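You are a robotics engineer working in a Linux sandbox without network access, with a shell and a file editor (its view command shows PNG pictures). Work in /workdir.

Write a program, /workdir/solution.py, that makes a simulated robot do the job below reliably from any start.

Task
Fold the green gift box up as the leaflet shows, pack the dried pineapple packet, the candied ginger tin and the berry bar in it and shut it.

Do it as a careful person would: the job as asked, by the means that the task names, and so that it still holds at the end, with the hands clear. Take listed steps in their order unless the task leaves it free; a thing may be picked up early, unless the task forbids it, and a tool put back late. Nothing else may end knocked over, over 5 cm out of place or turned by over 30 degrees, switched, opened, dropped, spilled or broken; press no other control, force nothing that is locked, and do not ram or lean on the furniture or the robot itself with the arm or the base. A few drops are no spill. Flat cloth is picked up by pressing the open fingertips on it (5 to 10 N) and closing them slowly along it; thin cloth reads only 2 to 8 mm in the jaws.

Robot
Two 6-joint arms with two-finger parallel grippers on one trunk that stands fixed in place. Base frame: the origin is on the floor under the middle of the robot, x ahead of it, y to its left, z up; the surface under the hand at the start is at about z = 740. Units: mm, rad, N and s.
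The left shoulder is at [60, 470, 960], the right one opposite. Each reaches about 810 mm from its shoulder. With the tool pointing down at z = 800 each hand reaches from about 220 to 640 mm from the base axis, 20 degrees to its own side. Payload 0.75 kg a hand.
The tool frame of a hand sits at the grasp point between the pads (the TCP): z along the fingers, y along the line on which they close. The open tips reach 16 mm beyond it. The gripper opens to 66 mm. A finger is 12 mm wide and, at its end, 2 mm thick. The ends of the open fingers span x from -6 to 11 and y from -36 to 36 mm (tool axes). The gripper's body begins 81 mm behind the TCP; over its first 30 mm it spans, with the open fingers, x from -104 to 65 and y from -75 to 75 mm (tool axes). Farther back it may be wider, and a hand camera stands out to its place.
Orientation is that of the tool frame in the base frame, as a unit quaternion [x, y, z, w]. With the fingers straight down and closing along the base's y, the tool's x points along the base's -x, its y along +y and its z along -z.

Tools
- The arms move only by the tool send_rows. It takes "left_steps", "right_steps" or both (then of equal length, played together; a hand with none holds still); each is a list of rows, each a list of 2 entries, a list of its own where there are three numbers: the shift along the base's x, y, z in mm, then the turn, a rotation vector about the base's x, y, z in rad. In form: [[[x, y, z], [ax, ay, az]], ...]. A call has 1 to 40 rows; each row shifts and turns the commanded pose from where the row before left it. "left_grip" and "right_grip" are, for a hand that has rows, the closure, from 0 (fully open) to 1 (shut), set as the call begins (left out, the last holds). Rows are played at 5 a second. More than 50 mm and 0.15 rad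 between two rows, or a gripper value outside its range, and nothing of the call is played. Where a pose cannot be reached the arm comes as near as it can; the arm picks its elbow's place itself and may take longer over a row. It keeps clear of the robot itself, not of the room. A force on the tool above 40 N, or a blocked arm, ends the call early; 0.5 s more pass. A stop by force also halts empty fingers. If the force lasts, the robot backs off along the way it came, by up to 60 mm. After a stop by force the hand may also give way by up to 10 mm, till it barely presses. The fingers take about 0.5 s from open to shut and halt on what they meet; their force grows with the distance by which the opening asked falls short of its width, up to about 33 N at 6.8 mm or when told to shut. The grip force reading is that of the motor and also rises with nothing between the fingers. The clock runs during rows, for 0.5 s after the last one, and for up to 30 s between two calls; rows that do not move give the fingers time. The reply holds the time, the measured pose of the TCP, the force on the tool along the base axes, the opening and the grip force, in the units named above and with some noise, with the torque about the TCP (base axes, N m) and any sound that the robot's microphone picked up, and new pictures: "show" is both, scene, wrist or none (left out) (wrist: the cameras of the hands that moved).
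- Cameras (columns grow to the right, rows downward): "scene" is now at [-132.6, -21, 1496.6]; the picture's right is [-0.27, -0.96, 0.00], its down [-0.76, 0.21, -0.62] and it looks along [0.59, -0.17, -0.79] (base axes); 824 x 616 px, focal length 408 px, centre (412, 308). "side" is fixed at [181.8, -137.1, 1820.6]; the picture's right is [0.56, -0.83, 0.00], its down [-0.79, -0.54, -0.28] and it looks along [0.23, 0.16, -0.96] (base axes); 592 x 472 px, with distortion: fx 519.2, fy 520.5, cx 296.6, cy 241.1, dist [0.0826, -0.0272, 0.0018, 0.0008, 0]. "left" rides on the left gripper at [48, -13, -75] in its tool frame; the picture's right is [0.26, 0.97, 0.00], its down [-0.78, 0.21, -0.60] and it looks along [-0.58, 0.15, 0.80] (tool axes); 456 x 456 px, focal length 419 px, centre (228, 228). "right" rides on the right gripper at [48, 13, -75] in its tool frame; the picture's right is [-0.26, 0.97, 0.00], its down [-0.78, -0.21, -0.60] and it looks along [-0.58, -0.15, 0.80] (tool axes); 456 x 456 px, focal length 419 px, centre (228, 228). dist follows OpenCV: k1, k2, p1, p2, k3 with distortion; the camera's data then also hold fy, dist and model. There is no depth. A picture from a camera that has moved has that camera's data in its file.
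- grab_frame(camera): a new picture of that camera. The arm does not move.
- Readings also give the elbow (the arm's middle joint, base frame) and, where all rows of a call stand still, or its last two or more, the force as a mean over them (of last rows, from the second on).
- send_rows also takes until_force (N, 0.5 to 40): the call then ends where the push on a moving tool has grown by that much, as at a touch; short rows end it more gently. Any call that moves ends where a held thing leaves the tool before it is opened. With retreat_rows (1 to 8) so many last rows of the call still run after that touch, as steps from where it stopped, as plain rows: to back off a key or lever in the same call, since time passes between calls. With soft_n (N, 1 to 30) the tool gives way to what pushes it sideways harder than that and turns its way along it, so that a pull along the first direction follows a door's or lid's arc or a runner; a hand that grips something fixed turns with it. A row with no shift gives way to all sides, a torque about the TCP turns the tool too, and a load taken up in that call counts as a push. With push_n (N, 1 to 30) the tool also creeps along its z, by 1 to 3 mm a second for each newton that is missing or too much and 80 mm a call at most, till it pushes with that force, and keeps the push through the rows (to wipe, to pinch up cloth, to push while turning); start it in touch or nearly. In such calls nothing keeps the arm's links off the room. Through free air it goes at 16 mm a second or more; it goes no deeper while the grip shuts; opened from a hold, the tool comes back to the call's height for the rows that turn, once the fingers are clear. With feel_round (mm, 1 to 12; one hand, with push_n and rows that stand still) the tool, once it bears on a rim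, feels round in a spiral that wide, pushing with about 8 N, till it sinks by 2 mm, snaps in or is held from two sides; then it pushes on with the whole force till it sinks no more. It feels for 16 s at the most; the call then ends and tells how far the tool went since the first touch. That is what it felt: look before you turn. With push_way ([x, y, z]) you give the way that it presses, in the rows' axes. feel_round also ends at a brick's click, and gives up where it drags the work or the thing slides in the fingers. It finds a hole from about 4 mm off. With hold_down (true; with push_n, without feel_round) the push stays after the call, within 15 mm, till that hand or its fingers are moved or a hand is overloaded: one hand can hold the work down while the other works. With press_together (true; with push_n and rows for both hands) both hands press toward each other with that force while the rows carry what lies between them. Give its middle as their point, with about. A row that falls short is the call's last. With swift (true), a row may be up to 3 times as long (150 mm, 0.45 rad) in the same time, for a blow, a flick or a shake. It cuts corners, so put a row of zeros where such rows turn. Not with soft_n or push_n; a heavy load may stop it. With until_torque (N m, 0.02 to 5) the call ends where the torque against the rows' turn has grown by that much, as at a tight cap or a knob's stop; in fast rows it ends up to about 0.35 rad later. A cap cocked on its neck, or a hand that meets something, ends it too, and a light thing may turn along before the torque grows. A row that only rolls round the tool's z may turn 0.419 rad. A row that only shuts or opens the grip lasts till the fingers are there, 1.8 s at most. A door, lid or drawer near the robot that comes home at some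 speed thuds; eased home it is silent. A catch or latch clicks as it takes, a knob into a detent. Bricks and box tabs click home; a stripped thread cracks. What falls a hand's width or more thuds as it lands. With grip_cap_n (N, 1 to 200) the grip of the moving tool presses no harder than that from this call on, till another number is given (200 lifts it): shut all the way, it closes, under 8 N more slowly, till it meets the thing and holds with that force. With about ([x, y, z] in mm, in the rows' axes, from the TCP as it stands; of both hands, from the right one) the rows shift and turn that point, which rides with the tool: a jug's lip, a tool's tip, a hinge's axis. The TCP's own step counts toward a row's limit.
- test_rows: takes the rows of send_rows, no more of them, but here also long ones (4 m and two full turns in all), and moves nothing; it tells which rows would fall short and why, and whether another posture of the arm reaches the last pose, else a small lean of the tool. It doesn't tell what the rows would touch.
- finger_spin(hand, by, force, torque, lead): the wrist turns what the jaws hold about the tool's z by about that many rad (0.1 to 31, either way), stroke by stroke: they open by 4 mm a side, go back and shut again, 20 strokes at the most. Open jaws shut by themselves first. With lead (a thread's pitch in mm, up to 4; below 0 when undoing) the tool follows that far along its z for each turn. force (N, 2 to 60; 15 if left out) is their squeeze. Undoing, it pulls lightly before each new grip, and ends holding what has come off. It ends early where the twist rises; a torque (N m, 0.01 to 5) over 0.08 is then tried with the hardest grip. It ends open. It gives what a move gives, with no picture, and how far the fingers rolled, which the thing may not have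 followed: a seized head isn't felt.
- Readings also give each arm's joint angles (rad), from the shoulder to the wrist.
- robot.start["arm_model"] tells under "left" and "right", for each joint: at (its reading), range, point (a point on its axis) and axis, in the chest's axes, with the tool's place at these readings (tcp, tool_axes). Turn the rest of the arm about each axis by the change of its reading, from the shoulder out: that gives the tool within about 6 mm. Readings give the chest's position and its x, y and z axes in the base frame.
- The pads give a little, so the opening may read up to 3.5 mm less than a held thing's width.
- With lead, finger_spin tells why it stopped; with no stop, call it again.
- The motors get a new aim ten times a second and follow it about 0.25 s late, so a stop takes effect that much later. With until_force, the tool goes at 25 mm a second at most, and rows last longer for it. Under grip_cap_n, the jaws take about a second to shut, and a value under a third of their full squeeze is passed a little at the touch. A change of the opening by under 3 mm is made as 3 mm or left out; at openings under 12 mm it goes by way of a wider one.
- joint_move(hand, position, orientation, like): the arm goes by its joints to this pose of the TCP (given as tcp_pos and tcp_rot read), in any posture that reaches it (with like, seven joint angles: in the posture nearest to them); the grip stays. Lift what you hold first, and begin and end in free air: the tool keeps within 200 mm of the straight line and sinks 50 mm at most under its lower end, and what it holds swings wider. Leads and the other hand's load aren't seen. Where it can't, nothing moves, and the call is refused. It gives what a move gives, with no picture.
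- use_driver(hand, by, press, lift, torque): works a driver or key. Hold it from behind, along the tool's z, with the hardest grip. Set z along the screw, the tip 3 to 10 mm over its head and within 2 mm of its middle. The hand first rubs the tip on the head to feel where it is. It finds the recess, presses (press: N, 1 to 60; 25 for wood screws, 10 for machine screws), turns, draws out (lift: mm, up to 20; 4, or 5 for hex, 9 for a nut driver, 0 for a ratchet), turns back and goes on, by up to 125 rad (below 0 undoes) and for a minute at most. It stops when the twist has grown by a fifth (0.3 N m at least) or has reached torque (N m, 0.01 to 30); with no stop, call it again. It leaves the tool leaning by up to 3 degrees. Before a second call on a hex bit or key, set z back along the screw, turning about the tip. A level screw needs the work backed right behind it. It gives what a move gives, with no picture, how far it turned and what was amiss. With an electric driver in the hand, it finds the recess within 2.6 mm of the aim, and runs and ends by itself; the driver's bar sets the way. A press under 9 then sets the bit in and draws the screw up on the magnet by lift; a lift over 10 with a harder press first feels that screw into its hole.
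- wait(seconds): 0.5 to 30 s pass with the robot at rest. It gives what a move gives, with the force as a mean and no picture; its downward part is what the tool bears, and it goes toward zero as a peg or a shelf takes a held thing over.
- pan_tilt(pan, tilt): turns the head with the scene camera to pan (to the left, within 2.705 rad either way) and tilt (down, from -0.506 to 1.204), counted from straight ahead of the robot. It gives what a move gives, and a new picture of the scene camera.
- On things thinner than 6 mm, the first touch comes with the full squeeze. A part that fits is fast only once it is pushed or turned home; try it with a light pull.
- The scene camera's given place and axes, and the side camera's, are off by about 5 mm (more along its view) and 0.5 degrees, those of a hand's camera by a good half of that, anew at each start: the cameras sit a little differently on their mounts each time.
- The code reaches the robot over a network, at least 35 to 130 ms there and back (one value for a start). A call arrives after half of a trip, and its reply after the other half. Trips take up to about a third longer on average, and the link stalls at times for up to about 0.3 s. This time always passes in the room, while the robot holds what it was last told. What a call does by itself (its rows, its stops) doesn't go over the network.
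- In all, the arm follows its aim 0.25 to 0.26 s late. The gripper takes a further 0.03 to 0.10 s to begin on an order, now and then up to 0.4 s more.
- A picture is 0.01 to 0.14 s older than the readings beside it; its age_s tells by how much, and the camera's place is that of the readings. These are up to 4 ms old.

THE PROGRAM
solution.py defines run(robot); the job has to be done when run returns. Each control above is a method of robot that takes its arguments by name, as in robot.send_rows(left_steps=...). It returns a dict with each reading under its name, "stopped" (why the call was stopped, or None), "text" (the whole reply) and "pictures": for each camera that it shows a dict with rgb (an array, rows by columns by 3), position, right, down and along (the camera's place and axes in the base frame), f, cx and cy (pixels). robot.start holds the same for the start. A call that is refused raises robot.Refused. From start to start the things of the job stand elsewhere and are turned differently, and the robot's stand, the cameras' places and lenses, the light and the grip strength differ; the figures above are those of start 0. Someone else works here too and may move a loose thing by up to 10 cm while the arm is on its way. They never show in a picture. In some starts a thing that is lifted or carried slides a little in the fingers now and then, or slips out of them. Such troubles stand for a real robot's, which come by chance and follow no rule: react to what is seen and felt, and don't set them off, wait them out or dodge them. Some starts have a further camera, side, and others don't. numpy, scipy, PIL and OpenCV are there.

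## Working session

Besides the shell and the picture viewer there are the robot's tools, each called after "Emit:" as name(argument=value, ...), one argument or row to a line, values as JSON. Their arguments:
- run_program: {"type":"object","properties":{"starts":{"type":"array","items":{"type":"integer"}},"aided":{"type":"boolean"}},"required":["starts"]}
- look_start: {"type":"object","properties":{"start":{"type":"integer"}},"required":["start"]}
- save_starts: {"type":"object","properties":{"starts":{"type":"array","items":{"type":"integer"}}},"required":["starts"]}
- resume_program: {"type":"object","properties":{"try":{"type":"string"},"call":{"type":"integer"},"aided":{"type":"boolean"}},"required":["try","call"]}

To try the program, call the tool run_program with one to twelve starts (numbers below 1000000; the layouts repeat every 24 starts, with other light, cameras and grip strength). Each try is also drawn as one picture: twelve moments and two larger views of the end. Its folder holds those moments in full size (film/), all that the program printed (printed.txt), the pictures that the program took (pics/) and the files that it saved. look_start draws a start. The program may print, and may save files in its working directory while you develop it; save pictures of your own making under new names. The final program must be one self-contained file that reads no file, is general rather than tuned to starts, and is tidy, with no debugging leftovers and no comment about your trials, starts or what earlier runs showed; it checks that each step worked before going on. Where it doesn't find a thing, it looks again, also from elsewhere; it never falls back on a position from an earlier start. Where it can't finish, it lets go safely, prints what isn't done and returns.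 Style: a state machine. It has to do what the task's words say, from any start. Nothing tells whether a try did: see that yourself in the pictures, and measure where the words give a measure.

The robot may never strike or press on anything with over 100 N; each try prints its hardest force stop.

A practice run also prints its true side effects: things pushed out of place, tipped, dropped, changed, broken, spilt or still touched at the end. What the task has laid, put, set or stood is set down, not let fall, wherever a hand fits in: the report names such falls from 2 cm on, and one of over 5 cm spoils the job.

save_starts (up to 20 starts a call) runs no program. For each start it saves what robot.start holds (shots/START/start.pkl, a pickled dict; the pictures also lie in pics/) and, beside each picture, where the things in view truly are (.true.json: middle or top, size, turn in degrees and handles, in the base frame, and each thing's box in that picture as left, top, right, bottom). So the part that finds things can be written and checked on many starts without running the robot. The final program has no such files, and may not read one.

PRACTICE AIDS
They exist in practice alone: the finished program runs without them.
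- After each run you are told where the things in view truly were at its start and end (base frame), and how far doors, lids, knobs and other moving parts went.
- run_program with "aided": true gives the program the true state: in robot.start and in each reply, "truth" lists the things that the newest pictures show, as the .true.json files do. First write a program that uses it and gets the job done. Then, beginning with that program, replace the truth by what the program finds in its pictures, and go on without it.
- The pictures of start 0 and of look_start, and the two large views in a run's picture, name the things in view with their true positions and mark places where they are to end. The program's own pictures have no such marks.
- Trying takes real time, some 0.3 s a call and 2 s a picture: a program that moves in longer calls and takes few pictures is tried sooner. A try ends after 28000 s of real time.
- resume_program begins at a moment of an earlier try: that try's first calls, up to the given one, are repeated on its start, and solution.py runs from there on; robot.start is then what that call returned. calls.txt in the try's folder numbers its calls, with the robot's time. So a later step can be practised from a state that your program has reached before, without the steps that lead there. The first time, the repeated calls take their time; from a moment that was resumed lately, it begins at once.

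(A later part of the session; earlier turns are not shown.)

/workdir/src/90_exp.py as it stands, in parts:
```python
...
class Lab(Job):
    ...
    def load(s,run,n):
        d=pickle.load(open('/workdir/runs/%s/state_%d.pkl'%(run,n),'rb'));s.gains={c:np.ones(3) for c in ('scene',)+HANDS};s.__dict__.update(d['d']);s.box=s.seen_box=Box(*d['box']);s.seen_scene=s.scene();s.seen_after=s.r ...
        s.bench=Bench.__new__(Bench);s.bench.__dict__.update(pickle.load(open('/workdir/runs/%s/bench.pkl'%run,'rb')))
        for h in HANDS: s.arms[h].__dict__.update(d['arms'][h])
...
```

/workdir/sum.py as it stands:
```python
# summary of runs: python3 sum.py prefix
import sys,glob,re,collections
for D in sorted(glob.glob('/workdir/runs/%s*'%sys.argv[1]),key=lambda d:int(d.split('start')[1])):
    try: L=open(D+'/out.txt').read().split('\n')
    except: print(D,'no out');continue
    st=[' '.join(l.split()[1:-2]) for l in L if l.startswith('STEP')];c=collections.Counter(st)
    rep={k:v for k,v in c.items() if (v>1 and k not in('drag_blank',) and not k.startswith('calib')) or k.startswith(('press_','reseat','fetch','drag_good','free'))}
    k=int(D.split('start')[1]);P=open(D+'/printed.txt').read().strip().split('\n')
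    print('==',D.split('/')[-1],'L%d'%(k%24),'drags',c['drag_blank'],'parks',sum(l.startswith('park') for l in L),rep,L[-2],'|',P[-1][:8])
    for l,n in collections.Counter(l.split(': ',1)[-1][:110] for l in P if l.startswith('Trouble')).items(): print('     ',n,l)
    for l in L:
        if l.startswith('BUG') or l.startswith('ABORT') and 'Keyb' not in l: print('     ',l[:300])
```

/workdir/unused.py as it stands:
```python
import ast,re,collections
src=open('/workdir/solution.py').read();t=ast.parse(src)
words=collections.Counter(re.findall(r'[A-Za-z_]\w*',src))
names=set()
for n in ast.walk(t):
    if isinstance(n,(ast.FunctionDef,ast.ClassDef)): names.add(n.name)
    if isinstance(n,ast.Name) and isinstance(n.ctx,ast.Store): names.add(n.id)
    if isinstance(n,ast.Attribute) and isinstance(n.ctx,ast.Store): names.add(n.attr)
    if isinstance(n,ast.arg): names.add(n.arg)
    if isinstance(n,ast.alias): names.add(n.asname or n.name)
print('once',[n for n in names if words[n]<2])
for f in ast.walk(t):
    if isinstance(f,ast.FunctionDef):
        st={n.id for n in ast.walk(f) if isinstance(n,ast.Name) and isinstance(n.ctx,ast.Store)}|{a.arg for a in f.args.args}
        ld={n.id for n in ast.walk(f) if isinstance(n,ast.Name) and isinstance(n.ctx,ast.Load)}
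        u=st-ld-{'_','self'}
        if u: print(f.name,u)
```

```bash
cd /workdir; python3 sum.py 105; for r in runs/105_*; do grep -h -E "TRUENEAR|lift_wall" $r/out.txt | tr -s ' ' | sed "s|^|${r#runs/105_} |"; done | cut -c1-130; grep -n -E "STEP|FAILED|packed|good |before pick|in hand|TEXT|pin:" runs/105_start5106/out.txt | sed -n '/pack/,$p' | cut -c1-210 | tail -50
```

```text
== 105_start107 L11 drags 2 parks 3 {'free_hands': 1} END calls 709 real 1390 cpu 163 MB 278 | Done: th
      1 the berry bar is not where it was
== 105_start3005 L5 drags 2 parks 0 {'scoop_wing': 2, 'pack berry bar': 3, 'fetch berry bar': 1, 'free_hands': 1} END calls 695 real 1363 cpu 173 MB 237 | Done: th
      1 the berry bar is not where it was
== 105_start3025 L1 drags 3 parks 4 {'free_hands': 1, 'scoop_wing': 2} END calls 742 real 1481 cpu 190 MB 240 | Done: th
      1 the berry bar is not where it was
== 105_start3053 L5 drags 3 parks 0 {'scoop_wing': 2, 'pack berry bar': 2, 'fetch berry bar': 1} END calls 689 real 1340 cpu 173 MB 236 | Done: th
== 105_start3056 L8 drags 6 parks 1 {'pack pineapple packet': 2, 'free_hands': 1} END calls 714 real 1424 cpu 172 MB 270 | Done: th
      1 the pineapple packet is not where it was
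== 105_start5094 L6 drags 7 parks 3 {'scoop_wing': 2} END calls 782 real 1517 cpu 187 MB 266 | Done: th
== 105_start5100 L12 drags 2 parks 0 {'scoop_wing': 2, 'shift_by_wall fill': 2, 'reseat ginger tin': 2, 'free_hands': 1} END calls 719 real 1429 cpu 182 MB 233 | Done: th
      1 the left hand has met something
== 105_start5104 L16 drags 4 parks 2 {'fetch pineapple packet': 1, 'scoop_wing': 2} END calls 730 real 1461 cpu 177 MB 296 | Done: th
== 105_start5105 L17 drags 3 parks 2 {'scoop_wing': 2} END calls 684 real 1326 cpu 171 MB 263 | Done: th
== 105_start5106 L18 drags 5 parks 3 {'free_hands': 3, 'scoop_wing': 2, 'shift_by_wall fill': 2, 'pack pineapple packet': 2, 'pack pineapple packet on its side': 2, 'fetch pineapple packet on its side': 1, 'drag_good pineapple packet on its side': 1} END calls 814 real 1544 cpu 201 MB 280 | Done: th
      1 a move fell short: stopped in row 5 (left hand): the held thing left the tool; the commanded pose is now the m
      1 a move fell short: stopped in row 8 (left hand): the held thing left the tool; the commanded pose is now the m
      1 the pineapple packet is not where it was
== 105_start5110 L22 drags 4 parks 1 {'pack berry bar': 2, 'fetch berry bar': 1} END calls 724 real 1392 cpu 175 MB 269 | Done: th
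== 105_start5111 L23 drags 3 parks 1 {'scoop_wing': 2} END calls 706 real 1389 cpu 163 MB 272 | Done: th
start3005  TRUENEAR 470 fetch berry bar left leaflet [ 7. 11.]
start3005  TRUENEAR 472 fetch berry bar left leaflet [ 7. 17.]
start3025  TRUENEAR 165 scoop_wing right leaflet [ 8. 57.]
start3025  TRUENEAR 166 scoop_wing right leaflet [ 8. 57.]
start3025  TRUENEAR 168 scoop_wing right leaflet [ 8. 57.]
start3025  TRUENEAR 169 scoop_wing right leaflet [ 8. 57.]
start3025  TRUENEAR 170 scoop_wing right leaflet [ 8. 57.]
start3025  TRUENEAR 171 scoop_wing right leaflet [ 8. 57.]
start3025  TRUENEAR 183 scoop_wing right leaflet [ 7. 56.]
start3025  TRUENEAR 184 scoop_wing right leaflet [ 7. 56.]
start3025  TRUENEAR 188 scoop_wing right leaflet [ 7. 56.]
start3025  TRUENEAR 189 scoop_wing right leaflet [ 7. 56.]
start3025  TRUENEAR 190 scoop_wing right leaflet [ 7. 56.]
start3025  TRUENEAR 191 scoop_wing right leaflet [ 7. 56.]
start3025  TRUENEAR 204 raise_wing right leaflet [ 6. 55.]
start3025  TRUENEAR 206 raise_wing right leaflet [ 6. 55.]
start3025  TRUENEAR 461 fold_side left left chard marker [29. 5.]
start3025  TRUENEAR 536 pack ginger tin left lamp post[531.0, 198.0] [12. 10.]
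start3053  TRUENEAR 485 fetch berry bar left leaflet [ 0. -2.]
start3053  TRUENEAR 487 fetch berry bar left leaflet [ 0. -5.]
start3053  TRUENEAR 487 fetch berry bar left lamp post[531.0, 348.0] [10. 26.]
start3053  TRUENEAR 490 fetch berry bar left leaflet [0. 1.]
start3053  TRUENEAR 491 fetch berry bar left leaflet [0. 4.]
start5094  TRUENEAR 191 scoop_wing right leaflet [ 0. 45.]
start5094  TRUENEAR 192 scoop_wing right leaflet [ 0. 45.]
start5094  TRUENEAR 196 scoop_wing right leaflet [ 0. 45.]
start5094  TRUENEAR 197 scoop_wing right leaflet [ 0. 45.]
start5094  TRUENEAR 198 scoop_wing right leaflet [ 0. 44.]
start5094  TRUENEAR 199 scoop_wing right leaflet [ 0. 44.]
start5094  TRUENEAR 202 scoop_wing right leaflet [ 2. 53.]
start5094  TRUENEAR 211 scoop_wing right leaflet [ 0. 45.]
start5094  TRUENEAR 212 scoop_wing right leaflet [ 0. 45.]
start5094  TRUENEAR 215 scoop_wing right leaflet [ 0. 46.]
start5094  TRUENEAR 216 scoop_wing right leaflet [ 0. 45.]
start5094  TRUENEAR 217 scoop_wing right leaflet [ 0. 45.]
start5094  TRUENEAR 218 scoop_wing right leaflet [ 0. 44.]
start5094  TRUENEAR 221 scoop_wing right leaflet [ 2. 53.]
start5094  TRUENEAR 231 raise_wing right leaflet [ 0. 45.]
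start5094  TRUENEAR 233 raise_wing right leaflet [ 0. 46.]
start5104  TRUENEAR 69 fetch pineapple packet right leaflet [10. 9.]
start5104  TRUENEAR 172 scoop_wing right leaflet [ 0. 44.]
start5104  TRUENEAR 173 scoop_wing right leaflet [ 0. 45.]
start5104  TRUENEAR 176 scoop_wing right leaflet [ 0. 44.]
start5104  TRUENEAR 177 scoop_wing right leaflet [ 0. 44.]
start5104  TRUENEAR 178 scoop_wing right leaflet [ 0. 44.]
start5104  TRUENEAR 179 scoop_wing right leaflet [ 0. 44.]
start5104  TRUENEAR 182 scoop_wing right leaflet [ 0. 48.]
start5104  TRUENEAR 191 scoop_wing right leaflet [ 0. 42.]
start5104  TRUENEAR 192 scoop_wing right leaflet [ 0. 43.]
start5104  TRUENEAR 194 scoop_wing right leaflet [ 0. 42.]
start5104  TRUENEAR 195 scoop_wing right leaflet [ 0. 42.]
start5104  TRUENEAR 196 scoop_wing right leaflet [ 0. 42.]
start5104  TRUENEAR 197 scoop_wing right leaflet [ 0. 43.]
start5104  TRUENEAR 200 scoop_wing right leaflet [ 0. 45.]
start5104  TRUENEAR 209 crease_front right leaflet [ 7. 57.]
start5104  TRUENEAR 211 crease_front right leaflet [ 7. 56.]
start5104  TRUENEAR 215 crease_front right leaflet [ 7. 56.]
start5104  TRUENEAR 233 raise_back right leaflet [ 8. 57.]
start5104  TRUENEAR 235 raise_back right leaflet [ 8. 57.]
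start5105  TRUENEAR 60 make_room left parts holder [60. 7.]
start5105  TRUENEAR 66 make_room left level float [30. 9.]
start5105  TRUENEAR 68 make_room left level float [30. 3.]
start5105  TRUENEAR 414 fold_side left left chard marker [30. 10.]
start5105  TRUENEAR 512 pack berry bar left level float [38. 3.]
start5106  TRUENEAR 70 make_room left parts holder [88. 10.]
start5106 STEP lift_wall left call 441
start5106  TRUENEAR 603 pack ginger tin left parts holder [86. 6.]
start5106  TRUENEAR 605 pack ginger tin left parts holder [86. 10.]
start5110  TRUENEAR 51 make_room left garden deck [89. 8.]
start5110 STEP lift_wall left call 408
start5110  TRUENEAR 409 lift_wall left left filler cap [92. 4.]
start5110  TRUENEAR 410 lift_wall left left filler cap [89. 8.]
start5110  TRUENEAR 464 pack pineapple packet left garden deck [91. 4.]
start5110  TRUENEAR 522 fetch berry bar left lamp post[631.0, 198.0] [ 7. 10.]
start5110  TRUENEAR 524 fetch berry bar left lamp post[631.0, 198.0] [ 7. 10.]
start5110  TRUENEAR 526 fetch berry bar left lamp post[631.0, 198.0] [ 7. 10.]
start5111 STEP lift_wall left call 396
136:STEP free_hands call 505
139:  packed pineapple packet 0.68 [-93.24 -23.32] 345
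140:  good pineapple packet [448.54  65.42] 193 true [446.23  76.06 805.    13.     5.  ]
141:STEP pack pineapple packet call 520
142:  good pineapple packet [451.84  67.92] 193 true [446.23  76.06 805.    13.     5.  ]
143:  before pick pineapple packet left 0.46 [ 25.6 -19.6  -0.2] [ 0.  0. 16.] [ 0.  0. -1.]
144:FAILED the pineapple packet is not where it was ['pack', 'put_in', 'pick']
145:STEP free_hands call 523
148:  packed pineapple packet 0.37 [-123.91  -16.59] 366
149:  good pineapple packet on its side [470.54  75.42] 23 true [469.23  76.06 758.   107.    90.  ]
150:STEP shift_by_wall fill call 535
154:STEP pack pineapple packet on its side call 550
155:  good pineapple packet on its side [471.34  75.42] 24 true [ 470.23   76.06  758.   -158.     90.  ]
156:STEP fetch pineapple packet on its side call 551
157:STEP drag_good pineapple packet on its side call 555
161:  good pineapple packet on its side [487.64 107.43] 23 true [487.23 109.06 758.   137.    90.  ]
162:STEP pack pineapple packet on its side call 567
163:  good pineapple packet on its side [487.64 108.23] 23 true [487.23 109.06 758.   137.    90.  ]
164:  before pick pineapple packet on its side left 0.79 [-2.    1.2   0.03] [ 0.  0. 22.] [ 0.  0. -1.]
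165:  in hand pineapple packet on its side 0.63 [-1.34  1.54  0.  ] 25.5
168:  packed pineapple packet on its side 0.74 [4.58 5.61] 0
169:STEP pack ginger tin call 597
170:  good ginger tin [412.9 354.2] 0 true [414.23 355.06 753.    95.     0.  ]
171:  before pick ginger tin left 0.77 [-0.8  2.   0. ] [ 0.  0. 15.] [ 0.  0. -1.]
174:  in hand ginger tin 0.66 [-2.69  3.06 -0.01] 43.5
176:LOOK [388.   8.] -150 F=91 B=90 Lid=-78 lFE=90 lBE=90 lO=87 lT=90 lI=90 rFE=90 rBE=90 rW=57 rO=90 rT=90 rI=90  pin:[  4.   4. 760.  83.  90.]
177:  packed ginger tin 0.72 [47.19  1.06] 150
178:  packed pineapple packet on its side 0.72 [4.73 5.06] 2
179:STEP pack berry bar call 626
180:  good berry bar [598.4 182.4] 97 true [599.23 182.06 750.    98.     0.  ]
181:  before pick berry bar left 0.5 [0.  4.8 0. ] [ 0.  0. 11.] [-0.41  0.   -0.91]
182:  in hand berry bar 0.69 [ 2.17 -0.94 -0.97] 29.5
184:LOOK [387.   9.] -150 F=91 B=90 Lid=-78 lFE=90 lBE=90 lO=88 lT=90 lI=90 rFE=90 rBE=90 rW=57 rO=89 rT=90 rI=90  pin:[ 11.   6. 760. 101.  90.] gin:[  47.   -0.  755. -130.    0.]
185:  packed berry bar 0.79 [-35.34   2.88] 180
186:  packed pineapple packet on its side 0.76 [12.32  6.26] 5
187:  packed ginger tin 0.66 [48.63  1.16] 150
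189:LOOK [387.   9.] -150 F=91 B=90 Lid=-78 lFE=90 lBE=90 lO=88 lT=90 lI=90 rFE=90 rBE=90 rW=57 rO=89 rT=90 rI=90  pin:[ 12.   6. 760. 101.  90.] gin:[  48.    0.  755. -130.    0.] ber:[-36.   3. 752.  29.   0
190:STEP shift_by_wall lid call 655
193:LOOK [363.  36.] -90 F=93 B=89 Lid=-78 lFE=90 lBE=90 lO=90 lT=90 lI=90 rFE=90 rBE=90 rW=56 rO=88 rT=90 rI=90  pin:[ 13.   6. 760. 165.  90.] gin:[ 49.   2. 755. -69.   0.] ber:[-35.   3. 752.  89.   0.]
194:STEP raise_lid call 674
197:LOOK [363.  33.] -91 F=92 B=89 Lid=-5 lFE=90 lBE=90 lO=90 lT=90 lI=90 rFE=90 rBE=90 rW=53 rO=89 rT=90 rI=90  pin:[ 11.   6. 760. 159.  90.] gin:[ 46.   2. 755. -70.   0.] ber:[-36.   3. 752.  89.   0.]
198:STEP fold_wing right call 694
203:LOOK [363.  31.] -91 F=92 B=89 Lid=-6 Tk=-9 lFE=90 lBE=90 lO=89 lT=90 lI=90 rFE=90 rBE=90 rW=85 rO=90 rT=90 rI=90  pin:[  9.   7. 760. 161.  90.] gin:[ 46.   2. 755. -70.   0.] ber:[-36.   4. 752.  89.   0.
204:STEP fold_wing left call 721
209:LOOK [364.  32.] -91 F=92 B=88 Lid=-5 Tk=-10 lFE=90 lBE=90 lW=84 lO=90 lT=90 lI=90 rFE=90 rBE=90 rW=84 rO=89 rT=90 rI=90  pin:[ 10.   7. 760. 159.  90.] gin:[ 47.   2. 755. -70.   0.] ber:[-35.   3. 752.  9
210:STEP fold_tuck call 751
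215:LOOK [364.  34.] -91 F=92 B=87 Lid=-15 Tk=71 lFE=90 lBE=90 lW=84 lO=90 lT=90 lI=90 rFE=90 rBE=90 rW=83 rO=89 rT=90 rI=90  pin:[ 10.   6. 760. 159.  90.] gin:[ 48.   2. 755. -70.   0.] ber:[-35.   3. 752.  8
216:STEP shut_lid call 778
218:LOOK [364.  36.] -91 F=91 B=90 Lid=92 Tk=95 lFE=90 lBE=90 lW=84 lO=89 lT=90 lI=90 rFE=90 rBE=90 rW=84 rO=88 rT=90 rI=90 ERR -0.9 -0.7 0.4 Tk=7 lW=-5 rW=-4 pin:[ 10.   6. 760. -99.  90.] gin:[ 48.   3. 755. 
220:LOOK [364.  36.] -91 F=91 B=90 Lid=92 Tk=95 lFE=90 lBE=90 lW=84 lO=89 lT=90 lI=90 rFE=90 rBE=90 rW=85 rO=88 rT=90 rI=90 ERR -0.8 -0.6 0.4 Tk=7 lW=-5 pin:[ 10.   6. 760. -99.  90.] gin:[ 48.   2. 755. -70.  
```

```bash
cd /workdir && python3 - <<'E'
import pickle,glob
for r in ('105_start5094','105_start5104','105_start3053'):
    f=sorted(glob.glob('runs/%s/state_*'%r))[-1];d=pickle.load(open(f,'rb'));print(r,d['true'].get('leaflet'),d['d']['gauge'])
E
grep -E "^(191|192|196|197|198|199|202|231|233) " runs/105_start5094/detail.txt | cut -c1-170; echo; grep -E "^(485|487|490|491) " runs/105_start3053/detail.txt | cut -c1-170; echo; sed -n '/STEP pack ginger/,/STEP shift_by_wall lid/p' runs/105_start5100/out.txt | grep -v agreement | cut -c1-230; ls runs/105_start5094/film
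```

```text
105_start5094 {'name': 'leaflet', 'centre': [738.0, 9.0, 873.0], 'size': [420.0, 193.0, 265.0], 'yaw': -88.0, 'tilt': 0, 'foot_top_z': [740.0, 1005.0]} [-2.79361374 -2.7483841   0.00396944]
105_start5104 {'name': 'leaflet', 'centre': [745.0, -49.0, 873.0], 'size': [420.0, 193.0, 265.0], 'yaw': -91.0, 'tilt': 0, 'foot_top_z': [740.0, 1005.0]} [ 0.87165701 -2.7652157   0.01360242]
105_start3053 {'name': 'leaflet', 'centre': [750.0, 95.0, 873.0], 'size': [420.0, 193.0, 265.0], 'yaw': -88.0, 'tilt': 0, 'foot_top_z': [740.0, 1005.0]} [-1.90992446e+00 -9.75579586e+00 -7.25183595e-04]
191 ['scoop_wing', 'reach', 'travel'] r [109.2 160.   23.3] is [108.5 160.3  22.2] gap 30.0 F [ 2. -6.  1.] ~385,-80,741/-91/0 
192 ['front_and_back', 'scoop_wing', 'slide'] r [109.2 160.    4.3] is [109.9 157.3   0.7] gap 30.0 F [ 2. -3.  1.] ~385,-80,741/-91/0 
196 ['_run_code', 'front_and_back', 'scoop_wing'] r [109.2 160.    1.3] is [111.6 159.    0.2] gap 30.0 F [-1.  4.  9.] ~385,-80,741/-91/0 
197 ['_run_code', 'front_and_back', 'scoop_wing'] r [104.2 160.    0.2] is [102.5 159.3   1. ] gap 31.6 F [14. -5. 11.] ~385,-80,741/-91/0 
198 ['_run_code', 'front_and_back', 'scoop_wing'] r [ 84.8 159.9  36. ] is [ 62.9 147.4  40.9] gap 30.0 F [ 2. -4.  0.] ~385,-79,741/-90/0 rW=4
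199 ['_run_code', 'front_and_back', 'scoop_wing'] r [ 99.8 159.9  58. ] is [101.  159.3  60. ] gap 30.0 F [-4.  5. -2.] ~385,-79,741/-90/0 rW=4
202 ['look', 'park', 'travel'] r [212.4 -66.1 254.9] is [211.6 -66.6 252.7] gap 30.0 F [-2.  2.  0.] ~385,-79,741/-90/0 
231 ['front_and_back', 'raise_wing', 'sweep'] r [ 67.3 159.9  30.2] is [ 53.  150.   30.9] gap 0.0 F [ 3. -4.  0.] ~385,-78,741/-90/0 rW=130
233 ['front_and_back', 'raise_wing', 'sweep'] r [115.5 159.9  22.5] is [114.7 157.6  21.6] gap 0.0 F [-2.  5. -3.] ~385,-78,741/-90/0 rW=76

485 ['pick', 'reach', 'travel'] l [-329.2 -154.4   48.4] is [-329.7 -153.1   48.3] gap 48.0 F [ 3. -4.  1.] ~387,4,741/-151/0 lFE=89 lO=90 lT=91 rW=55
487 ['pack', 'fetch', 'pick'] l [-335.3 -157.2    9. ] is [-333.7 -155.7    8.2] gap 48.0 F [ 3. -3.  1.] ~387,4,741/-151/0 lFE=89 lO=90 lT=91 rW=55
490 ['pack', 'fetch', 'pick'] l [-329.2 -154.4   48.4] is [-330.1 -155.4   48. ] gap 31.4 F [-1.  1. -2.] ~387,4,741/-151/0 lFE=89 lO=90 lT=91 rW=55
491 ['set_down', 'reach', 'travel'] l [ -46.8 -180.    48.4] is [ -46.1 -179.8   49.3] gap 30.2 F [-0.  0.  1.] ~387,4,741/-151/0 F=91 lFE=89 lBE=89 lO=90 lT=91 lI=89 rFE

STEP pack ginger tin call 452
  good ginger tin [442.9 246.3] 0 true [443.37 246.24 753.     5.     0.  ]
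  before pick ginger tin left 0.79 [0.  0.8 0. ] [ 0.  0. 15.] [ 0.  0. -1.]
  in hand ginger tin 0.72 [-2.08  2.04 -0.01] 43.4
LOOK [373.  -1.] -151 F=92 B=89 Lid=-81 lFE=90 lBE=90 lO=88 lT=90 lI=90 rFE=90 rBE=90 rW=54 rO=89 rT=90 rI=90  pin:[  3.   0. 755.  29.   0.]
  packed pineapple packet 0.83 [4.2  1.02] 0
  packed ginger tin 0.72 [50.31  0.48] 151
STEP pack berry bar call 476
  good berry bar [546.6 256.1] 303 true [546.37 256.24 750.   122.     0.  ]
  before pick berry bar left 0.79 [0.8 0.  0. ] [ 0.  0. 11.] [ 0.41  0.   -0.91]
  in hand berry bar 0.71 [1.59 0.99 0.71] 29.7
LOOK [376.   5.] -152 F=92 B=88 Lid=-81 lFE=90 lBE=90 lO=88 lT=90 lI=90 rFE=90 rBE=90 rW=54 rO=89 rT=90 rI=90  pin:[ 14.   2. 755.  25.   0.] gin:[  55.   -2.  755. -147.    0.]
  packed pineapple packet 0.83 [14.78  2.25] -3
  packed berry bar 0.78 [-37.28   3.47] -1
  packed ginger tin 0.63 [55.47 -0.88] 152
STEP reseat ginger tin call 501
  before pick ginger tin left 0.6 [0. 0. 0.] [ 0.  0. 15.] [ 0.  0. -1.]
FAILED the left hand has met something ['reseat', 'put_in', 'pick', 'settle']
STEP free_hands call 505
LOOK [378.  -1.] -154 F=91 B=88 Lid=-81 lFE=90 lBE=90 lO=88 lT=90 lI=90 rFE=90 rBE=90 rW=54 rO=89 rT=90 rI=90  pin:[ 14.   1. 755.  23.   0.] ber:[-38.   3. 752.  25.   0.]
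  packed pineapple packet 0.83 [14.78  2.25] -2
  packed berry bar 0.78 [-37.64   3.65] 0
  packed ginger tin 0.67 [55.05 -0.74] 154
STEP shift_by_wall fill call 515
  take right 5.6
LOOK [374.  -0.] -151 F=92 B=88 Lid=-81 lFE=90 lBE=90 lO=88 lT=90 lI=90 rFE=90 rBE=90 rW=54 rO=89 rT=90 rI=90  pin:[ 14.   1. 755.  26.   0.] gin:[  55.   -2.  755. -146.    0.] ber:[-38.   3. 752.  28.   0.]
STEP reseat ginger tin call 534
  before pick ginger tin left 0.62 [ 0.    0.8  -0.06] [ 0.  0. 15.] [ 0.  0. -1.]
  in hand ginger tin 0.66 [-1.6   2.77  0.  ] 43.4
LOOK [374.   0.] -151 F=92 B=88 Lid=-80 lFE=90 lBE=90 lO=88 lT=90 lI=90 rFE=90 rBE=90 rW=54 rO=89 rT=90 rI=90  pin:[  4.   0. 755.  30.   0.] ber:[-38.   3. 752.  28.   0.]
  packed pineapple packet 0.83 [3.82 1.52] 1
  packed berry bar 0.81 [-37.95   4.74] 0
  packed ginger tin 0.73 [46.73  3.27] 151
LOOK [374.   0.] -151 F=91 B=88 Lid=-80 lFE=90 lBE=90 lO=88 lT=90 lI=90 rFE=90 rBE=90 rW=54 rO=89 rT=90 rI=90  pin:[  4.  -0. 755.  30.   0.] gin:[ 47.   2. 755.  30.   0.] ber:[-38.   3. 752.  28.   0.]
STEP shift_by_wall lid call 560
00_0s.png
01_368s.png
02_732s.png
03_948s.png
04_1126s.png
05_1315s.png
06_1504s.png
07_1683s.png
08_1746s.png
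09_1808s.png
10_1874s.png
11_1940s.png
```

```bash
cd /workdir && cat > tops.py <<'E'
import sys,re,glob
for D in sorted(glob.glob('runs/%s*'%sys.argv[1])):
    last={};out=[]
    locked=False
    for l in open(D+'/detail.txt'):
        v={k:int(x) for k,x in re.findall(r'([lr][TI])=(-?\d+)',l)}
        n=l.split()[0];st=re.search(r"\[(.*?)\]",l).group(1).replace("'",'').replace(', ','/')
        for s in 'lr':
            if s+'T' in v and s+'I' in v and v[s+'I']>75 and v[s+'T']>80:
                cur=(v[s+'T'],v[s+'I'])
                if s in last and abs(cur[0]-last[s][0])>=2 and 'squeeze' not in st: out.append('%s %s %s:%s'%(n,st,s,cur))
                if s not in last or abs(cur[0]-last[s][0])>=2: last[s]=cur
    print(D,*['\n   '+o for o in out])
E
python3 tops.py 105_start510 | cut -c1-110
```

```text
runs/105_start5100 
   344 fold_side/lock_wall/grip r:(83, 98) 
   345 sides/fold_side/lock_wall r:(91, 90) 
   506 _run_code/free_hands/leave r:(95, 84) 
   608 fold_wing/bend_flap/follow l:(92, 89) 
   668 fold_tuck/bend_flap/follow r:(97, 84) 
   673 bend_flap/leave/grip r:(95, 84) 
   691 _run_code/lid/shut_lid r:(97, 83)
runs/105_start5104 
   410 sides/fold_side/lock_wall r:(92, 89) 
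   467 sides/fold_side/lock_wall l:(94, 87) 
   677 bend_flap/take/grip r:(94, 87) 
   698 lid/shut_lid/hold_rim r:(97, 82)
runs/105_start5105 
   374 fold_side/lock_wall/grip r:(86, 95) 
   375 sides/fold_side/lock_wall r:(91, 90) 
   432 sides/fold_side/lock_wall l:(91, 90) 
   580 fold_wing/bend_flap/follow l:(93, 88) 
   634 fold_tuck/bend_flap/follow r:(93, 88) 
   653 lid/shut_lid/hold_rim r:(96, 83)
runs/105_start5106 
   404 fold_side/lock_wall/grip r:(88, 93) 
   405 sides/fold_side/lock_wall r:(90, 90) 
   464 sides/fold_side/lock_wall l:(91, 89) 
   664 lid/shift_by_wall/settle r:(92, 89) 
   683 _run_code/lid/raise_lid l:(93, 88) 
   763 fold_tuck/bend_flap/follow r:(94, 87) 
   782 lid/shut_lid/hold_rim r:(97, 82)
```

```bash
cd /workdir && cat src/49_lid.py
```

```text
# ---------------------------------------------------------------- the lid

class Closer(Filler):
    """Folds the lid's flaps and shuts the box."""

    def raise_lid(self):
        """Swing the lid, which hangs out backward, upright with a finger behind it."""
        def behind(shape, off=0, x=60, force=0):
            angle = shape.angles["lid"]
            R = shape.tool(np.interp(angle, (-80, 0), (0, -5)), np.interp(angle, (-80, 0), (22, 28)))
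            tip = shape.point(x, 170, -np.interp(angle, (-80, -40, 0), (19, 17, 8)) - off, "lid")
            return tip, R, force * shape.way(0, 0, 1, "lid")

        up = self.box.bending({"lid": 15}, step=8)
        down = up[-1].bending({"lid": -15}, step=8)
        self.hold_wall(LEFT, 45, 8)
        self.reach(RIGHT, *behind(up[0], 6, 100)[:2], 0)
        self.stroke(RIGHT, [behind(up[0], 6, 80), behind(up[0], 6)] + [behind(shape, force=1.5) for shape in up], rest=4)
        self.stroke(RIGHT, [behind(shape) for shape in down] + [behind(down[-1], 5, x) for x in (80, 105)])
        self.box = self.box.bent({"lid": -11})
        self.leave(LEFT, 45)

    def bend_flap(self, name, panel, pinches, there, back):
        """Pinch a flap of the lid, take it through the keys there, let its crease set, and come back through the others."""
        there = self.box.bending(*there)
        back = there[-1].bending(*back)
        holder = self.swept(OTHER[name], [self.on_wall(self.box, OTHER[name], 45, 8)], 8)
        pinch = self.best_pinch(name, panel, pinches, there + back, holder)
        self.hold_wall(OTHER[name], 45, 8)
        self.take(name, self.box.pinch(panel, *pinch), 30, gap=28)
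        self.follow(name, panel, pinch, there)
        self.dwell(4)
        self.follow(name, panel, pinch, back)
        self.leave(name, 36)
        self.leave(OTHER[name], 45)

    def fold_wing(self, name):
        g, wing = SIGN[name], name + " wing"
        pinches = [(107.5 * g, 170, (-g * np.cos(pitch * DEG), -np.sin(pitch * DEG)), 0, flip)
                   for pitch in (60, 70, 75, 80, 85, 90) for flip in (1, -1)]
        self.bend_flap(name, wing, pinches, [{"lid": 6}, {wing: 158}], [{wing: 92}])
        self.box = self.box.bent({"lid": -11, wing: 86})

    def fold_tuck(self):
        """Crease the tuck. Where it leans away from the robot, the jaws stand it upright as they shut on it."""
        lid, tuck = self.box.angles["lid"], self.box.angles["tuck"]
        lean = max(0, -lid - tuck)
        self.box = self.box.bent({"lid": lid - 0.35 * lean, "tuck": tuck + 1.35 * lean})
        pinches = [(-42, 245, (slant, -1), 18, flip) for slant in (0.2, 0.3, 0.4, 0.5) for flip in (1, -1)]
        self.bend_flap(LEFT, "tuck", pinches, [{"lid": -10, "tuck": 30}, {"lid": -72, "tuck": 125}],
                       [{"lid": -45, "tuck": 85}, {"lid": -15, "tuck": 70}])

    def hold_rim(self, force=15, gap=6):
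        """Press on the outer edge of the right wall, where the hand is clear of the closing lid."""
        R = self.box.tool(0, 45, 90)
        tip, load = self.box.point(85.5, 5, 51) + R[:, 2] * gap / 2, force * self.box.way(-0.36, 0, -1)
        self.reach(RIGHT, *backed((tip, R), 22), gap)
        self.confirm_box()
        self.slide(RIGHT, backed((tip, R), 6)[0])
        self.settle(RIGHT)
        self.stroke(RIGHT, [(tip, R, load * share) for share in (0, 0.3, 0.6, 1)], rest=2)
        if np.linalg.norm(self.arms[RIGHT].tip() - tip) > 9:
            raise Failed("the right hand has slid off the wall")

    def shut_lid(self, gap=38):
        """Bring the lid down with the tuck between the open fingers: one bends the tuck in, the other pushes the lid."""
        def finger_at(point, side, elevation):
            R = rot(self.box.way(1, 0) * (90 - elevation) * DEG) @ self.box.tool(180, 78, 192)
            return point - side * R[:, 1] * np.sign(R[:, 1] @ self.box.way(0, -1)) * gap / 2, R

        def on_tuck(shape, off=0):
            lid, tuck = shape.angles["lid"], shape.angles["tuck"]
            elevation = min(180 - lid - np.arcsin(26 * np.sin(tuck * DEG) / gap) / DEG, np.interp(lid, (-10, 40), (70, 90)))
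            load = (np.interp(lid, (10, 50, 70), (0, 1.5, 2.5)) * shape.way(0, 0, 1, "lid")
                    + np.interp(tuck, (80, 115), (0, 1.5)) * shape.way(0, 0, 1, "tuck"))
            return *finger_at(shape.point(0, 226.7, -1 - off, "tuck"), 1, elevation), load

        def on_lid(lid):
            y, elevation, force = (np.interp(lid, (75, 77, 81, 94), values)
                                   for values in ((161, 165, 177, 177), (72, 77, 85, 88), (2.5, 2.5, 3, 7)))
            shape = self.box.bent({"lid": lid})
            return *finger_at(shape.point(0, y, -1, "lid"), -1, elevation), force * shape.way(0, 0, 1, "lid")

        lid, tuck = self.box.angles["lid"], self.box.angles["tuck"]
        over = self.box.bending({"lid": max(lid, 25)}, {"lid": max(lid, 45), "tuck": tuck + 10}, {"lid": 50, "tuck": 95}, step=5)
        inside = [self.box.bent({"lid": lid, "tuck": tuck}) for lid, tuck in
                  ((52, 106), (54, 117), (57, 117), (61, 117), (66, 117), (70, 115))]
        self.hold_rim()
        self.reach(LEFT, *on_tuck(self.box, 16)[:2], gap)
        self.stroke(LEFT, unloaded([on_tuck(self.box, 8)[:2]]))
        self.settle(LEFT)
        self.stroke(LEFT, [on_tuck(self.box, 3)] + [on_tuck(shape) for shape in over])
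        self.track(LEFT, [on_tuck(shape) for shape in inside] + [on_lid(lid) for lid in (73, 75, 77, 79, 81, 85)])
        self.stroke(LEFT, [on_lid(lid) for lid in (88, 91, 94)], rest=4)
        self.box = self.box.bent({"lid": 91, "tuck": 88})
        self.lift_off(LEFT, 50)
        self.leave(RIGHT, 30, 14)

    def press_lid(self):
        """Push home a lid whose flaps are inside already."""
        R = self.box.tool(180, 78, 192)
        steps = [(shape.point(0, 180, -1, "lid"), R, 4 * shape.way(0, 0, 1, "lid"))
                 for shape in self.box.bending({"lid": 95}, step=4)]
        self.reach(LEFT, steps[0][0] + 25 * UP, R, 0)
        self.confirm_box()
        self.stroke(LEFT, steps, rest=4, until_force=20)
        self.box = self.box.bent({"lid": 91, "tuck": 88})
        self.lift_off(LEFT, 50)
```

```bash
cd /workdir && python3 fin.py && python3 unused.py; python3 -m py_compile solution.py && wc solution.py && awk 'length>130' solution.py | wc -l; grep -n -i -E "trace|pickle|open\(|truth|start [0-9]|debug|TODO" solution.py; cp solution.py /tmp/solution_106.py; rm -rf /tmp/src_106; cp -r src /tmp/src_106; diff /tmp/solution_101.py solution.py; ls runs | grep -E "start60[0-9][0-9]"
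```

```text
once []
add {'level'}
  2674  17005 137310 solution.py
3
891d890
< CREASES = [name for name in PANELS if name != "floor"]
997c996
<     for index, (name, (parent, crease, outward, outline)) in enumerate(PANELS.items()):
---
>     for index, (name, (_, crease, outward, outline)) in enumerate(PANELS.items()):
1223a1223
>         self.failures = 0  # of steps, one after the other
1726c1726
<         if score < 0.4 or np.linalg.norm(seen[:2] - place[:2]) > 6:
---
>         if score < 0.4 or np.linalg.norm(seen[:2] - place[:2]) > 6 + 3 * min(self.failures, 2):
2122a2123,2150
>     def outer_finger_at(self, name, x, z, lean, gap):
>         """The same with the outer finger's end at (x, z)."""
>         return self.astride(name, x - gap * np.cos(lean * DEG), z + gap * np.sin(lean * DEG), lean, gap)
> 
>     def behind_wall(self, name, angle, off=0):
>         """Pose of the shut fingers behind the far end of a flat side wall."""
>         z = max(10, 104 * np.sin(angle * DEG) - np.interp(angle, (20, 90), (18, 27)))
>         return self.astride(name, 85.2 + 104 * np.cos(angle * DEG) + off, z, np.interp(angle, (20, 90), (32, 25)), 0)
> 
>     def cramped(self, name):
>         """Whether something tall stands where the hand has to be to get behind a low side wall."""
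>         goals = self.joints(name, [self.behind_wall(name, self.box.angles[name + " outer"], off) for off in (17, 0)])
>         return goals is None or min(self.arms[name].clearance(q, 0, self.things())[0] for q in goals) < 12
> 
>     def lift_wall(self, name):
>         """Bend a low side wall up with the outer of the open fingers, which keeps the hand high and near the box."""
>         def pose(angle, off=0):
>             x, z = vec(83 + off, -20) + 104 * rz(angle * DEG)[:2, 0]
>             return self.outer_finger_at(name, x, max(z, 10), 14, 60)
> 
>         first = self.box.angles[name + " outer"]
>         self.reach(name, *pose(first, 16), 60)
>         self.stroke(name, unloaded([pose(first, 6)]) + [(*pose(angle), self.box.way(-1.5 * SIGN[name], 0))
>                                                         for angle in np.linspace(first, 86, 9)])
>         self.dwell()
>         self.stroke(name, unloaded([pose(angle, 3) for angle in (76, 66, 56)] + [pose(46, 14), backed(pose(46, 14), 45)]))
>         self.box = self.box.bent({name + " outer": 46})
> 
2126,2127c2154,2157
<         first, rolled = self.box.angles[outer], self.box.angles[top] + self.box.angles[inner] > 45
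<         gap = 44 if rolled else 32
---
>         rolled = self.box.angles[top] + self.box.angles[inner] > 45
>         if not rolled and self.box.angles[outer] < 40 and self.cramped(name):
>             self.lift_wall(name)
>         first, gap = self.box.angles[outer], 44 if rolled else 32
2130,2136c2160,2164
<             """A flat wall is pushed by the inner finger at its far end; a rolled one by the outer finger, lower down."""
<             if rolled:
<                 lean = np.interp(angle, (50, 90), (45, 25))
<                 x, z = vec(87.5 + off, 0) + rz(angle * DEG)[:2, 0] * 38 + gap * vec(-np.cos(lean * DEG), np.sin(lean * DEG))
<                 return self.astride(name, x, z, lean, gap)
<             z = max(10, 104 * np.sin(angle * DEG) - np.interp(angle, (20, 90), (18, 27)))
<             return self.astride(name, 85.2 + 104 * np.cos(angle * DEG) + off, z, np.interp(angle, (20, 90), (32, 25)), 0)
---
>             """A wall that is partly rolled already is pushed by the outer finger, lower down."""
>             if not rolled:
>                 return self.behind_wall(name, angle, off)
>             x, z = vec(87.5 + off, 0) + 38 * rz(angle * DEG)[:2, 0]
>             return self.outer_finger_at(name, x, z, np.interp(angle, (50, 90), (45, 25)), gap)
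2463,2466d2490
< 
<     def __init__(self, robot):
<         super().__init__(robot)
<         self.failures = 0  # of steps, one after the other
```

Emit:
run_program(
  starts=[6012,6013,6014,6015,6016,6017,6018,6019,6020,6021,6022,6023],
)

```text
start 6012: the program ran to its end; ended at 1696 s after 707 calls; force stops 0; side effects: none; picture: runs/106_start6012/film.png
truly, at the start (base frame, mm): green gift box middle [368.0, 4.0, 741.0], turned -112.0 degrees; dried pineapple packet middle [271.0, 241.0, 753.0], turned 171.0 degrees; green gift box inside top [371.0, 3.0, 742.0], turned -112.0 degrees; candied ginger tin middle [461.0, 250.0, 753.0], turned 5.0 degrees; berry bar middle [565.0, 259.0, 750.0], turned 122.0 degrees; lamp post middle [531.0, 348.0, 835.0], turned -90.0 degrees; chard marker middle [365.0, 375.0, 775.0], turned -90.0 degrees; lamp post middle [531.0, 402.0, 835.0], turned -90.0 degrees; kale marker middle [415.0, 375.0, 775.0], turned -90.0 degrees; basil marker middle [465.0, 375.0, 775.0], turned -90.0 degrees; level float middle [275.0, 415.0, 781.0], turned -90.0 degrees; filler cap middle [280.0, 340.0, 749.0], turned -90.0 degrees; parts holder middle [450.0, 375.0, 758.0], turned -90.0 degrees; green gift box right front ear middle [259.0, -66.0, 741.0], turned to -0.0 degrees (shut 90.0, open 0.0); green gift box right outer wall middle [326.0, -99.0, 741.0], turned to -0.0 degrees (shut 90.0, open 0.0); green gift box right wall top middle [316.0, -124.0, 741.0], turned to -0.0 degrees (shut 90.0, open 0.0)
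truly, at the end (base frame, mm): green gift box middle [370.0, 35.0, 741.0], turned -90.0 degrees; dried pineapple packet middle [373.0, 29.0, 755.0], turned 89.0 degrees; green gift box inside top [374.0, 35.0, 742.0], turned -90.0 degrees; candied ginger tin middle [372.0, -12.0, 755.0], turned -85.0 degrees; berry bar middle [369.0, 72.0, 752.0], turned 92.0 degrees; chard marker middle [365.0, 375.0, 775.0], turned -90.0 degrees; green gift box left wall top middle [370.0, 119.0, 791.0], turned to 94.3 degrees (shut 90.0, open 0.0); filler cap middle [280.0, 340.0, 749.0], turned -90.0 degrees; kale marker middle [415.0, 375.0, 775.0], turned -90.0 degrees; green gift box left front ear middle [340.0, 118.0, 765.0], turned to 89.4 degrees (shut 90.0, open 0.0); green gift box left outer wall middle [370.0, 121.0, 766.0], turned to 89.5 degrees (shut 90.0, open 0.0); green gift box left lid wing middle [369.0, 113.0, 771.0], turned to 88.8 degrees (shut 90.0, open 0.0); lamp post middle [531.0, 348.0, 835.0], turned -90.0 degrees; green gift box left inner wall middle [370.0, 116.0, 766.0], turned to 84.9 degrees (shut 90.0, open 0.0); level float middle [275.0, 415.0, 781.0], turned -90.0 degrees; green gift box left back ear middle [398.0, 118.0, 764.0], turned to 89.4 degrees (shut 90.0, open 0.0)
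truly, parts that move: green gift box right front ear turns from 90 (shut) to 0 (open) degrees: -0 at the start, -25.4 to 150.8 on the way, 89.4 at the end; green gift box right outer wall turns from 90 (shut) to 0 (open) degrees: -0 at the start, -2.6 to 90.5 on the way, 89.5 at the end; green gift box right wall top turns from 90 (shut) to 0 (open) degrees: -0 at the start, -0.5 to 103.7 on the way, 97 at the end; green gift box left front ear turns from 90 (shut) to 0 (open) degrees: -0 at the start, -25.4 to 151.5 on the way, 89.4 at the end; green gift box left inner wall turns from 90 (shut) to 0 (open) degrees: -0 at the start, -0 to 96.7 on the way, 84.9 at the end; green gift box left wall top turns from 90 (shut) to 0 (open) degrees: -0 at the start, -0.7 to 103.4 on the way, 94.3 at the end; green gift box right inner wall turns from 90 (shut) to 0 (open) degrees: -0 at the start, -0.1 to 94.1 on the way, 82.2 at the end; green gift box left outer wall turns from 90 (shut) to 0 (open) degrees: -0 at the start, -0.1 to 90.5 on the way, 89.5 at the end
Trouble while trying to pack the goods: a move fell short: stopped in row 5 (left hand): the held thing left the tool; the commanded pose is now the measured one
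Trouble while trying to pack the goods: the berry bar is not where it was
Done: the box is folded, packed and shut

start 6013: the program ran to its end; ended at 1730 s after 718 calls; force stops 0; side effects: none; picture: runs/106_start6013/film.png
truly, at the start (base frame, mm): green gift box middle [369.0, -69.0, 741.0], turned -118.0 degrees; dried pineapple packet middle [332.0, 263.0, 753.0], turned 144.0 degrees; green gift box inside top [372.0, -71.0, 742.0], turned -118.0 degrees; candied ginger tin middle [323.0, 142.0, 753.0], turned 168.0 degrees; berry bar middle [585.0, 86.0, 750.0], turned -156.0 degrees; green gift box back wall middle [436.0, -105.0, 741.0], turned to -0.0 degrees (shut 90.0, open 0.0); green gift box right back ear middle [385.0, -197.0, 741.0], turned to 0.0 degrees (shut 90.0, open 0.0); green gift box right outer wall middle [317.0, -167.0, 741.0], turned to -0.0 degrees (shut 90.0, open 0.0); green gift box lid middle [502.0, -140.0, 741.0], turned to -0.0 degrees (shut 90.0, open 0.0); green gift box right lid wing middle [458.0, -226.0, 741.0], turned to 0.0 degrees (shut 90.0, open 0.0); green gift box right wall top middle [304.0, -191.0, 741.0], turned to -0.0 degrees (shut 90.0, open 0.0); green gift box front wall middle [302.0, -34.0, 741.0], turned to 0.0 degrees (shut 90.0, open 0.0); green gift box left back ear middle [484.0, -11.0, 741.0], turned to 0.0 degrees (shut 90.0, open 0.0); green gift box right inner wall middle [291.0, -215.0, 741.0], turned to -0.0 degrees (shut 90.0, open 0.0); green gift box right front ear middle [253.0, -127.0, 741.0], turned to -0.0 degrees (shut 90.0, open 0.0); green gift box left outer wall middle [421.0, 29.0, 741.0], turned to -0.0 degrees (shut 90.0, open 0.0)
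truly, at the end (base frame, mm): green gift box middle [364.0, 29.0, 741.0], turned -91.0 degrees; dried pineapple packet middle [362.0, 24.0, 755.0], turned 89.0 degrees; green gift box inside top [368.0, 29.0, 742.0], turned -91.0 degrees; candied ginger tin middle [363.0, -16.0, 755.0], turned -87.0 degrees; berry bar middle [363.0, 70.0, 752.0], turned 90.0 degrees; chard marker middle [365.0, 375.0, 775.0], turned -90.0 degrees; filler cap middle [280.0, 340.0, 749.0], turned -90.0 degrees; green gift box left wall top middle [365.0, 113.0, 791.0], turned to 91.6 degrees (shut 90.0, open 0.0); kale marker middle [415.0, 375.0, 775.0], turned -90.0 degrees; green gift box left front ear middle [336.0, 113.0, 765.0], turned to 89.4 degrees (shut 90.0, open 0.0); green gift box left outer wall middle [365.0, 115.0, 766.0], turned to 89.5 degrees (shut 90.0, open 0.0); green gift box left lid wing middle [364.0, 107.0, 771.0], turned to 88.8 degrees (shut 90.0, open 0.0); lamp post middle [531.0, 348.0, 835.0], turned -90.0 degrees; green gift box left inner wall middle [365.0, 110.0, 767.0], turned to 87.5 degrees (shut 90.0, open 0.0); level float middle [275.0, 415.0, 781.0], turned -90.0 degrees; basil marker middle [465.0, 375.0, 775.0], turned -90.0 degrees
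truly, parts that move: green gift box back wall turns from 90 (shut) to 0 (open) degrees: -0 at the start, -3.4 to 145.1 on the way, 91 at the end; green gift box right back ear turns from 90 (shut) to 0 (open) degrees: 0 at the start, -16.9 to 151.2 on the way, 89.4 at the end; green gift box right outer wall turns from 90 (shut) to 0 (open) degrees: -0 at the start, -2.1 to 90.5 on the way, 89.5 at the end; green gift box lid turns from 90 (shut) to 0 (open) degrees: -0 at the start, -88.7 to 91.3 on the way, 91.3 at the end; green gift box right lid wing turns from 90 (shut) to 0 (open) degrees: 0 at the start, 0 to 148.9 on the way, 88.7 at the end; green gift box right wall top turns from 90 (shut) to 0 (open) degrees: -0 at the start, -0.5 to 103 on the way, 96.3 at the end; green gift box front wall turns from 90 (shut) to 0 (open) degrees: 0 at the start, 0 to 148.9 on the way, 89.3 at the end; green gift box left back ear turns from 90 (shut) to 0 (open) degrees: 0 at the start, -16.9 to 150.5 on the way, 89.4 at the end
Done: the box is folded, packed and shut

start 6014: the program ran to its end; ended at 1717 s after 703 calls; force stops 0; side effects: none; picture: runs/106_start6014/film.png
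truly, at the start (base frame, mm): green gift box middle [354.0, -107.0, 741.0], turned 172.0 degrees; dried pineapple packet middle [346.0, 208.0, 753.0], turned -68.0 degrees; green gift box inside top [353.0, -111.0, 742.0], turned 172.0 degrees; candied ginger tin middle [567.0, 166.0, 753.0], turned 5.0 degrees; berry bar middle [321.0, 80.0, 750.0], turned 168.0 degrees; green gift box back wall middle [343.0, -182.0, 741.0], turned to -0.0 degrees (shut 90.0, open 0.0); green gift box left back ear middle [447.0, -195.0, 741.0], turned to 0.0 degrees (shut 90.0, open 0.0); green gift box left outer wall middle [463.0, -122.0, 741.0], turned to -0.0 degrees (shut 90.0, open 0.0); green gift box lid middle [332.0, -256.0, 741.0], turned to -0.0 degrees (shut 90.0, open 0.0); green gift box left lid wing middle [427.0, -271.0, 741.0], turned to 0.0 degrees (shut 90.0, open 0.0); green gift box left wall top middle [490.0, -126.0, 741.0], turned to -0.0 degrees (shut 90.0, open 0.0); green gift box front wall middle [364.0, -32.0, 741.0], turned to 0.0 degrees (shut 90.0, open 0.0); green gift box right back ear middle [239.0, -165.0, 741.0], turned to 0.0 degrees (shut 90.0, open 0.0); green gift box left inner wall middle [517.0, -130.0, 741.0], turned to -0.0 degrees (shut 90.0, open 0.0); green gift box left front ear middle [468.0, -48.0, 741.0], turned to -0.0 degrees (shut 90.0, open 0.0); green gift box right outer wall middle [244.0, -91.0, 741.0], turned to -0.0 degrees (shut 90.0, open 0.0)
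truly, at the end (base frame, mm): green gift box middle [359.0, 34.0, 741.0], turned -90.0 degrees; dried pineapple packet middle [360.0, 30.0, 755.0], turned 92.0 degrees; green gift box inside top [363.0, 34.0, 742.0], turned -90.0 degrees; candied ginger tin middle [358.0, -16.0, 755.0], turned 140.0 degrees; berry bar middle [360.0, 76.0, 752.0], turned -90.0 degrees; chard marker middle [365.0, 325.0, 775.0], turned -90.0 degrees; filler cap middle [280.0, 290.0, 749.0], turned -90.0 degrees; green gift box left wall top middle [359.0, 118.0, 791.0], turned to 91.3 degrees (shut 90.0, open 0.0); kale marker middle [415.0, 325.0, 775.0], turned -90.0 degrees; level float middle [275.0, 365.0, 781.0], turned -90.0 degrees; green gift box left front ear middle [330.0, 118.0, 765.0], turned to 89.4 degrees (shut 90.0, open 0.0); green gift box left outer wall middle [359.0, 120.0, 766.0], turned to 89.5 degrees (shut 90.0, open 0.0); green gift box left lid wing middle [358.0, 112.0, 771.0], turned to 88.8 degrees (shut 90.0, open 0.0); green gift box left inner wall middle [359.0, 115.0, 767.0], turned to 87.9 degrees (shut 90.0, open 0.0); lamp post middle [531.0, 298.0, 835.0], turned -90.0 degrees; basil marker middle [465.0, 325.0, 775.0], turned -90.0 degrees
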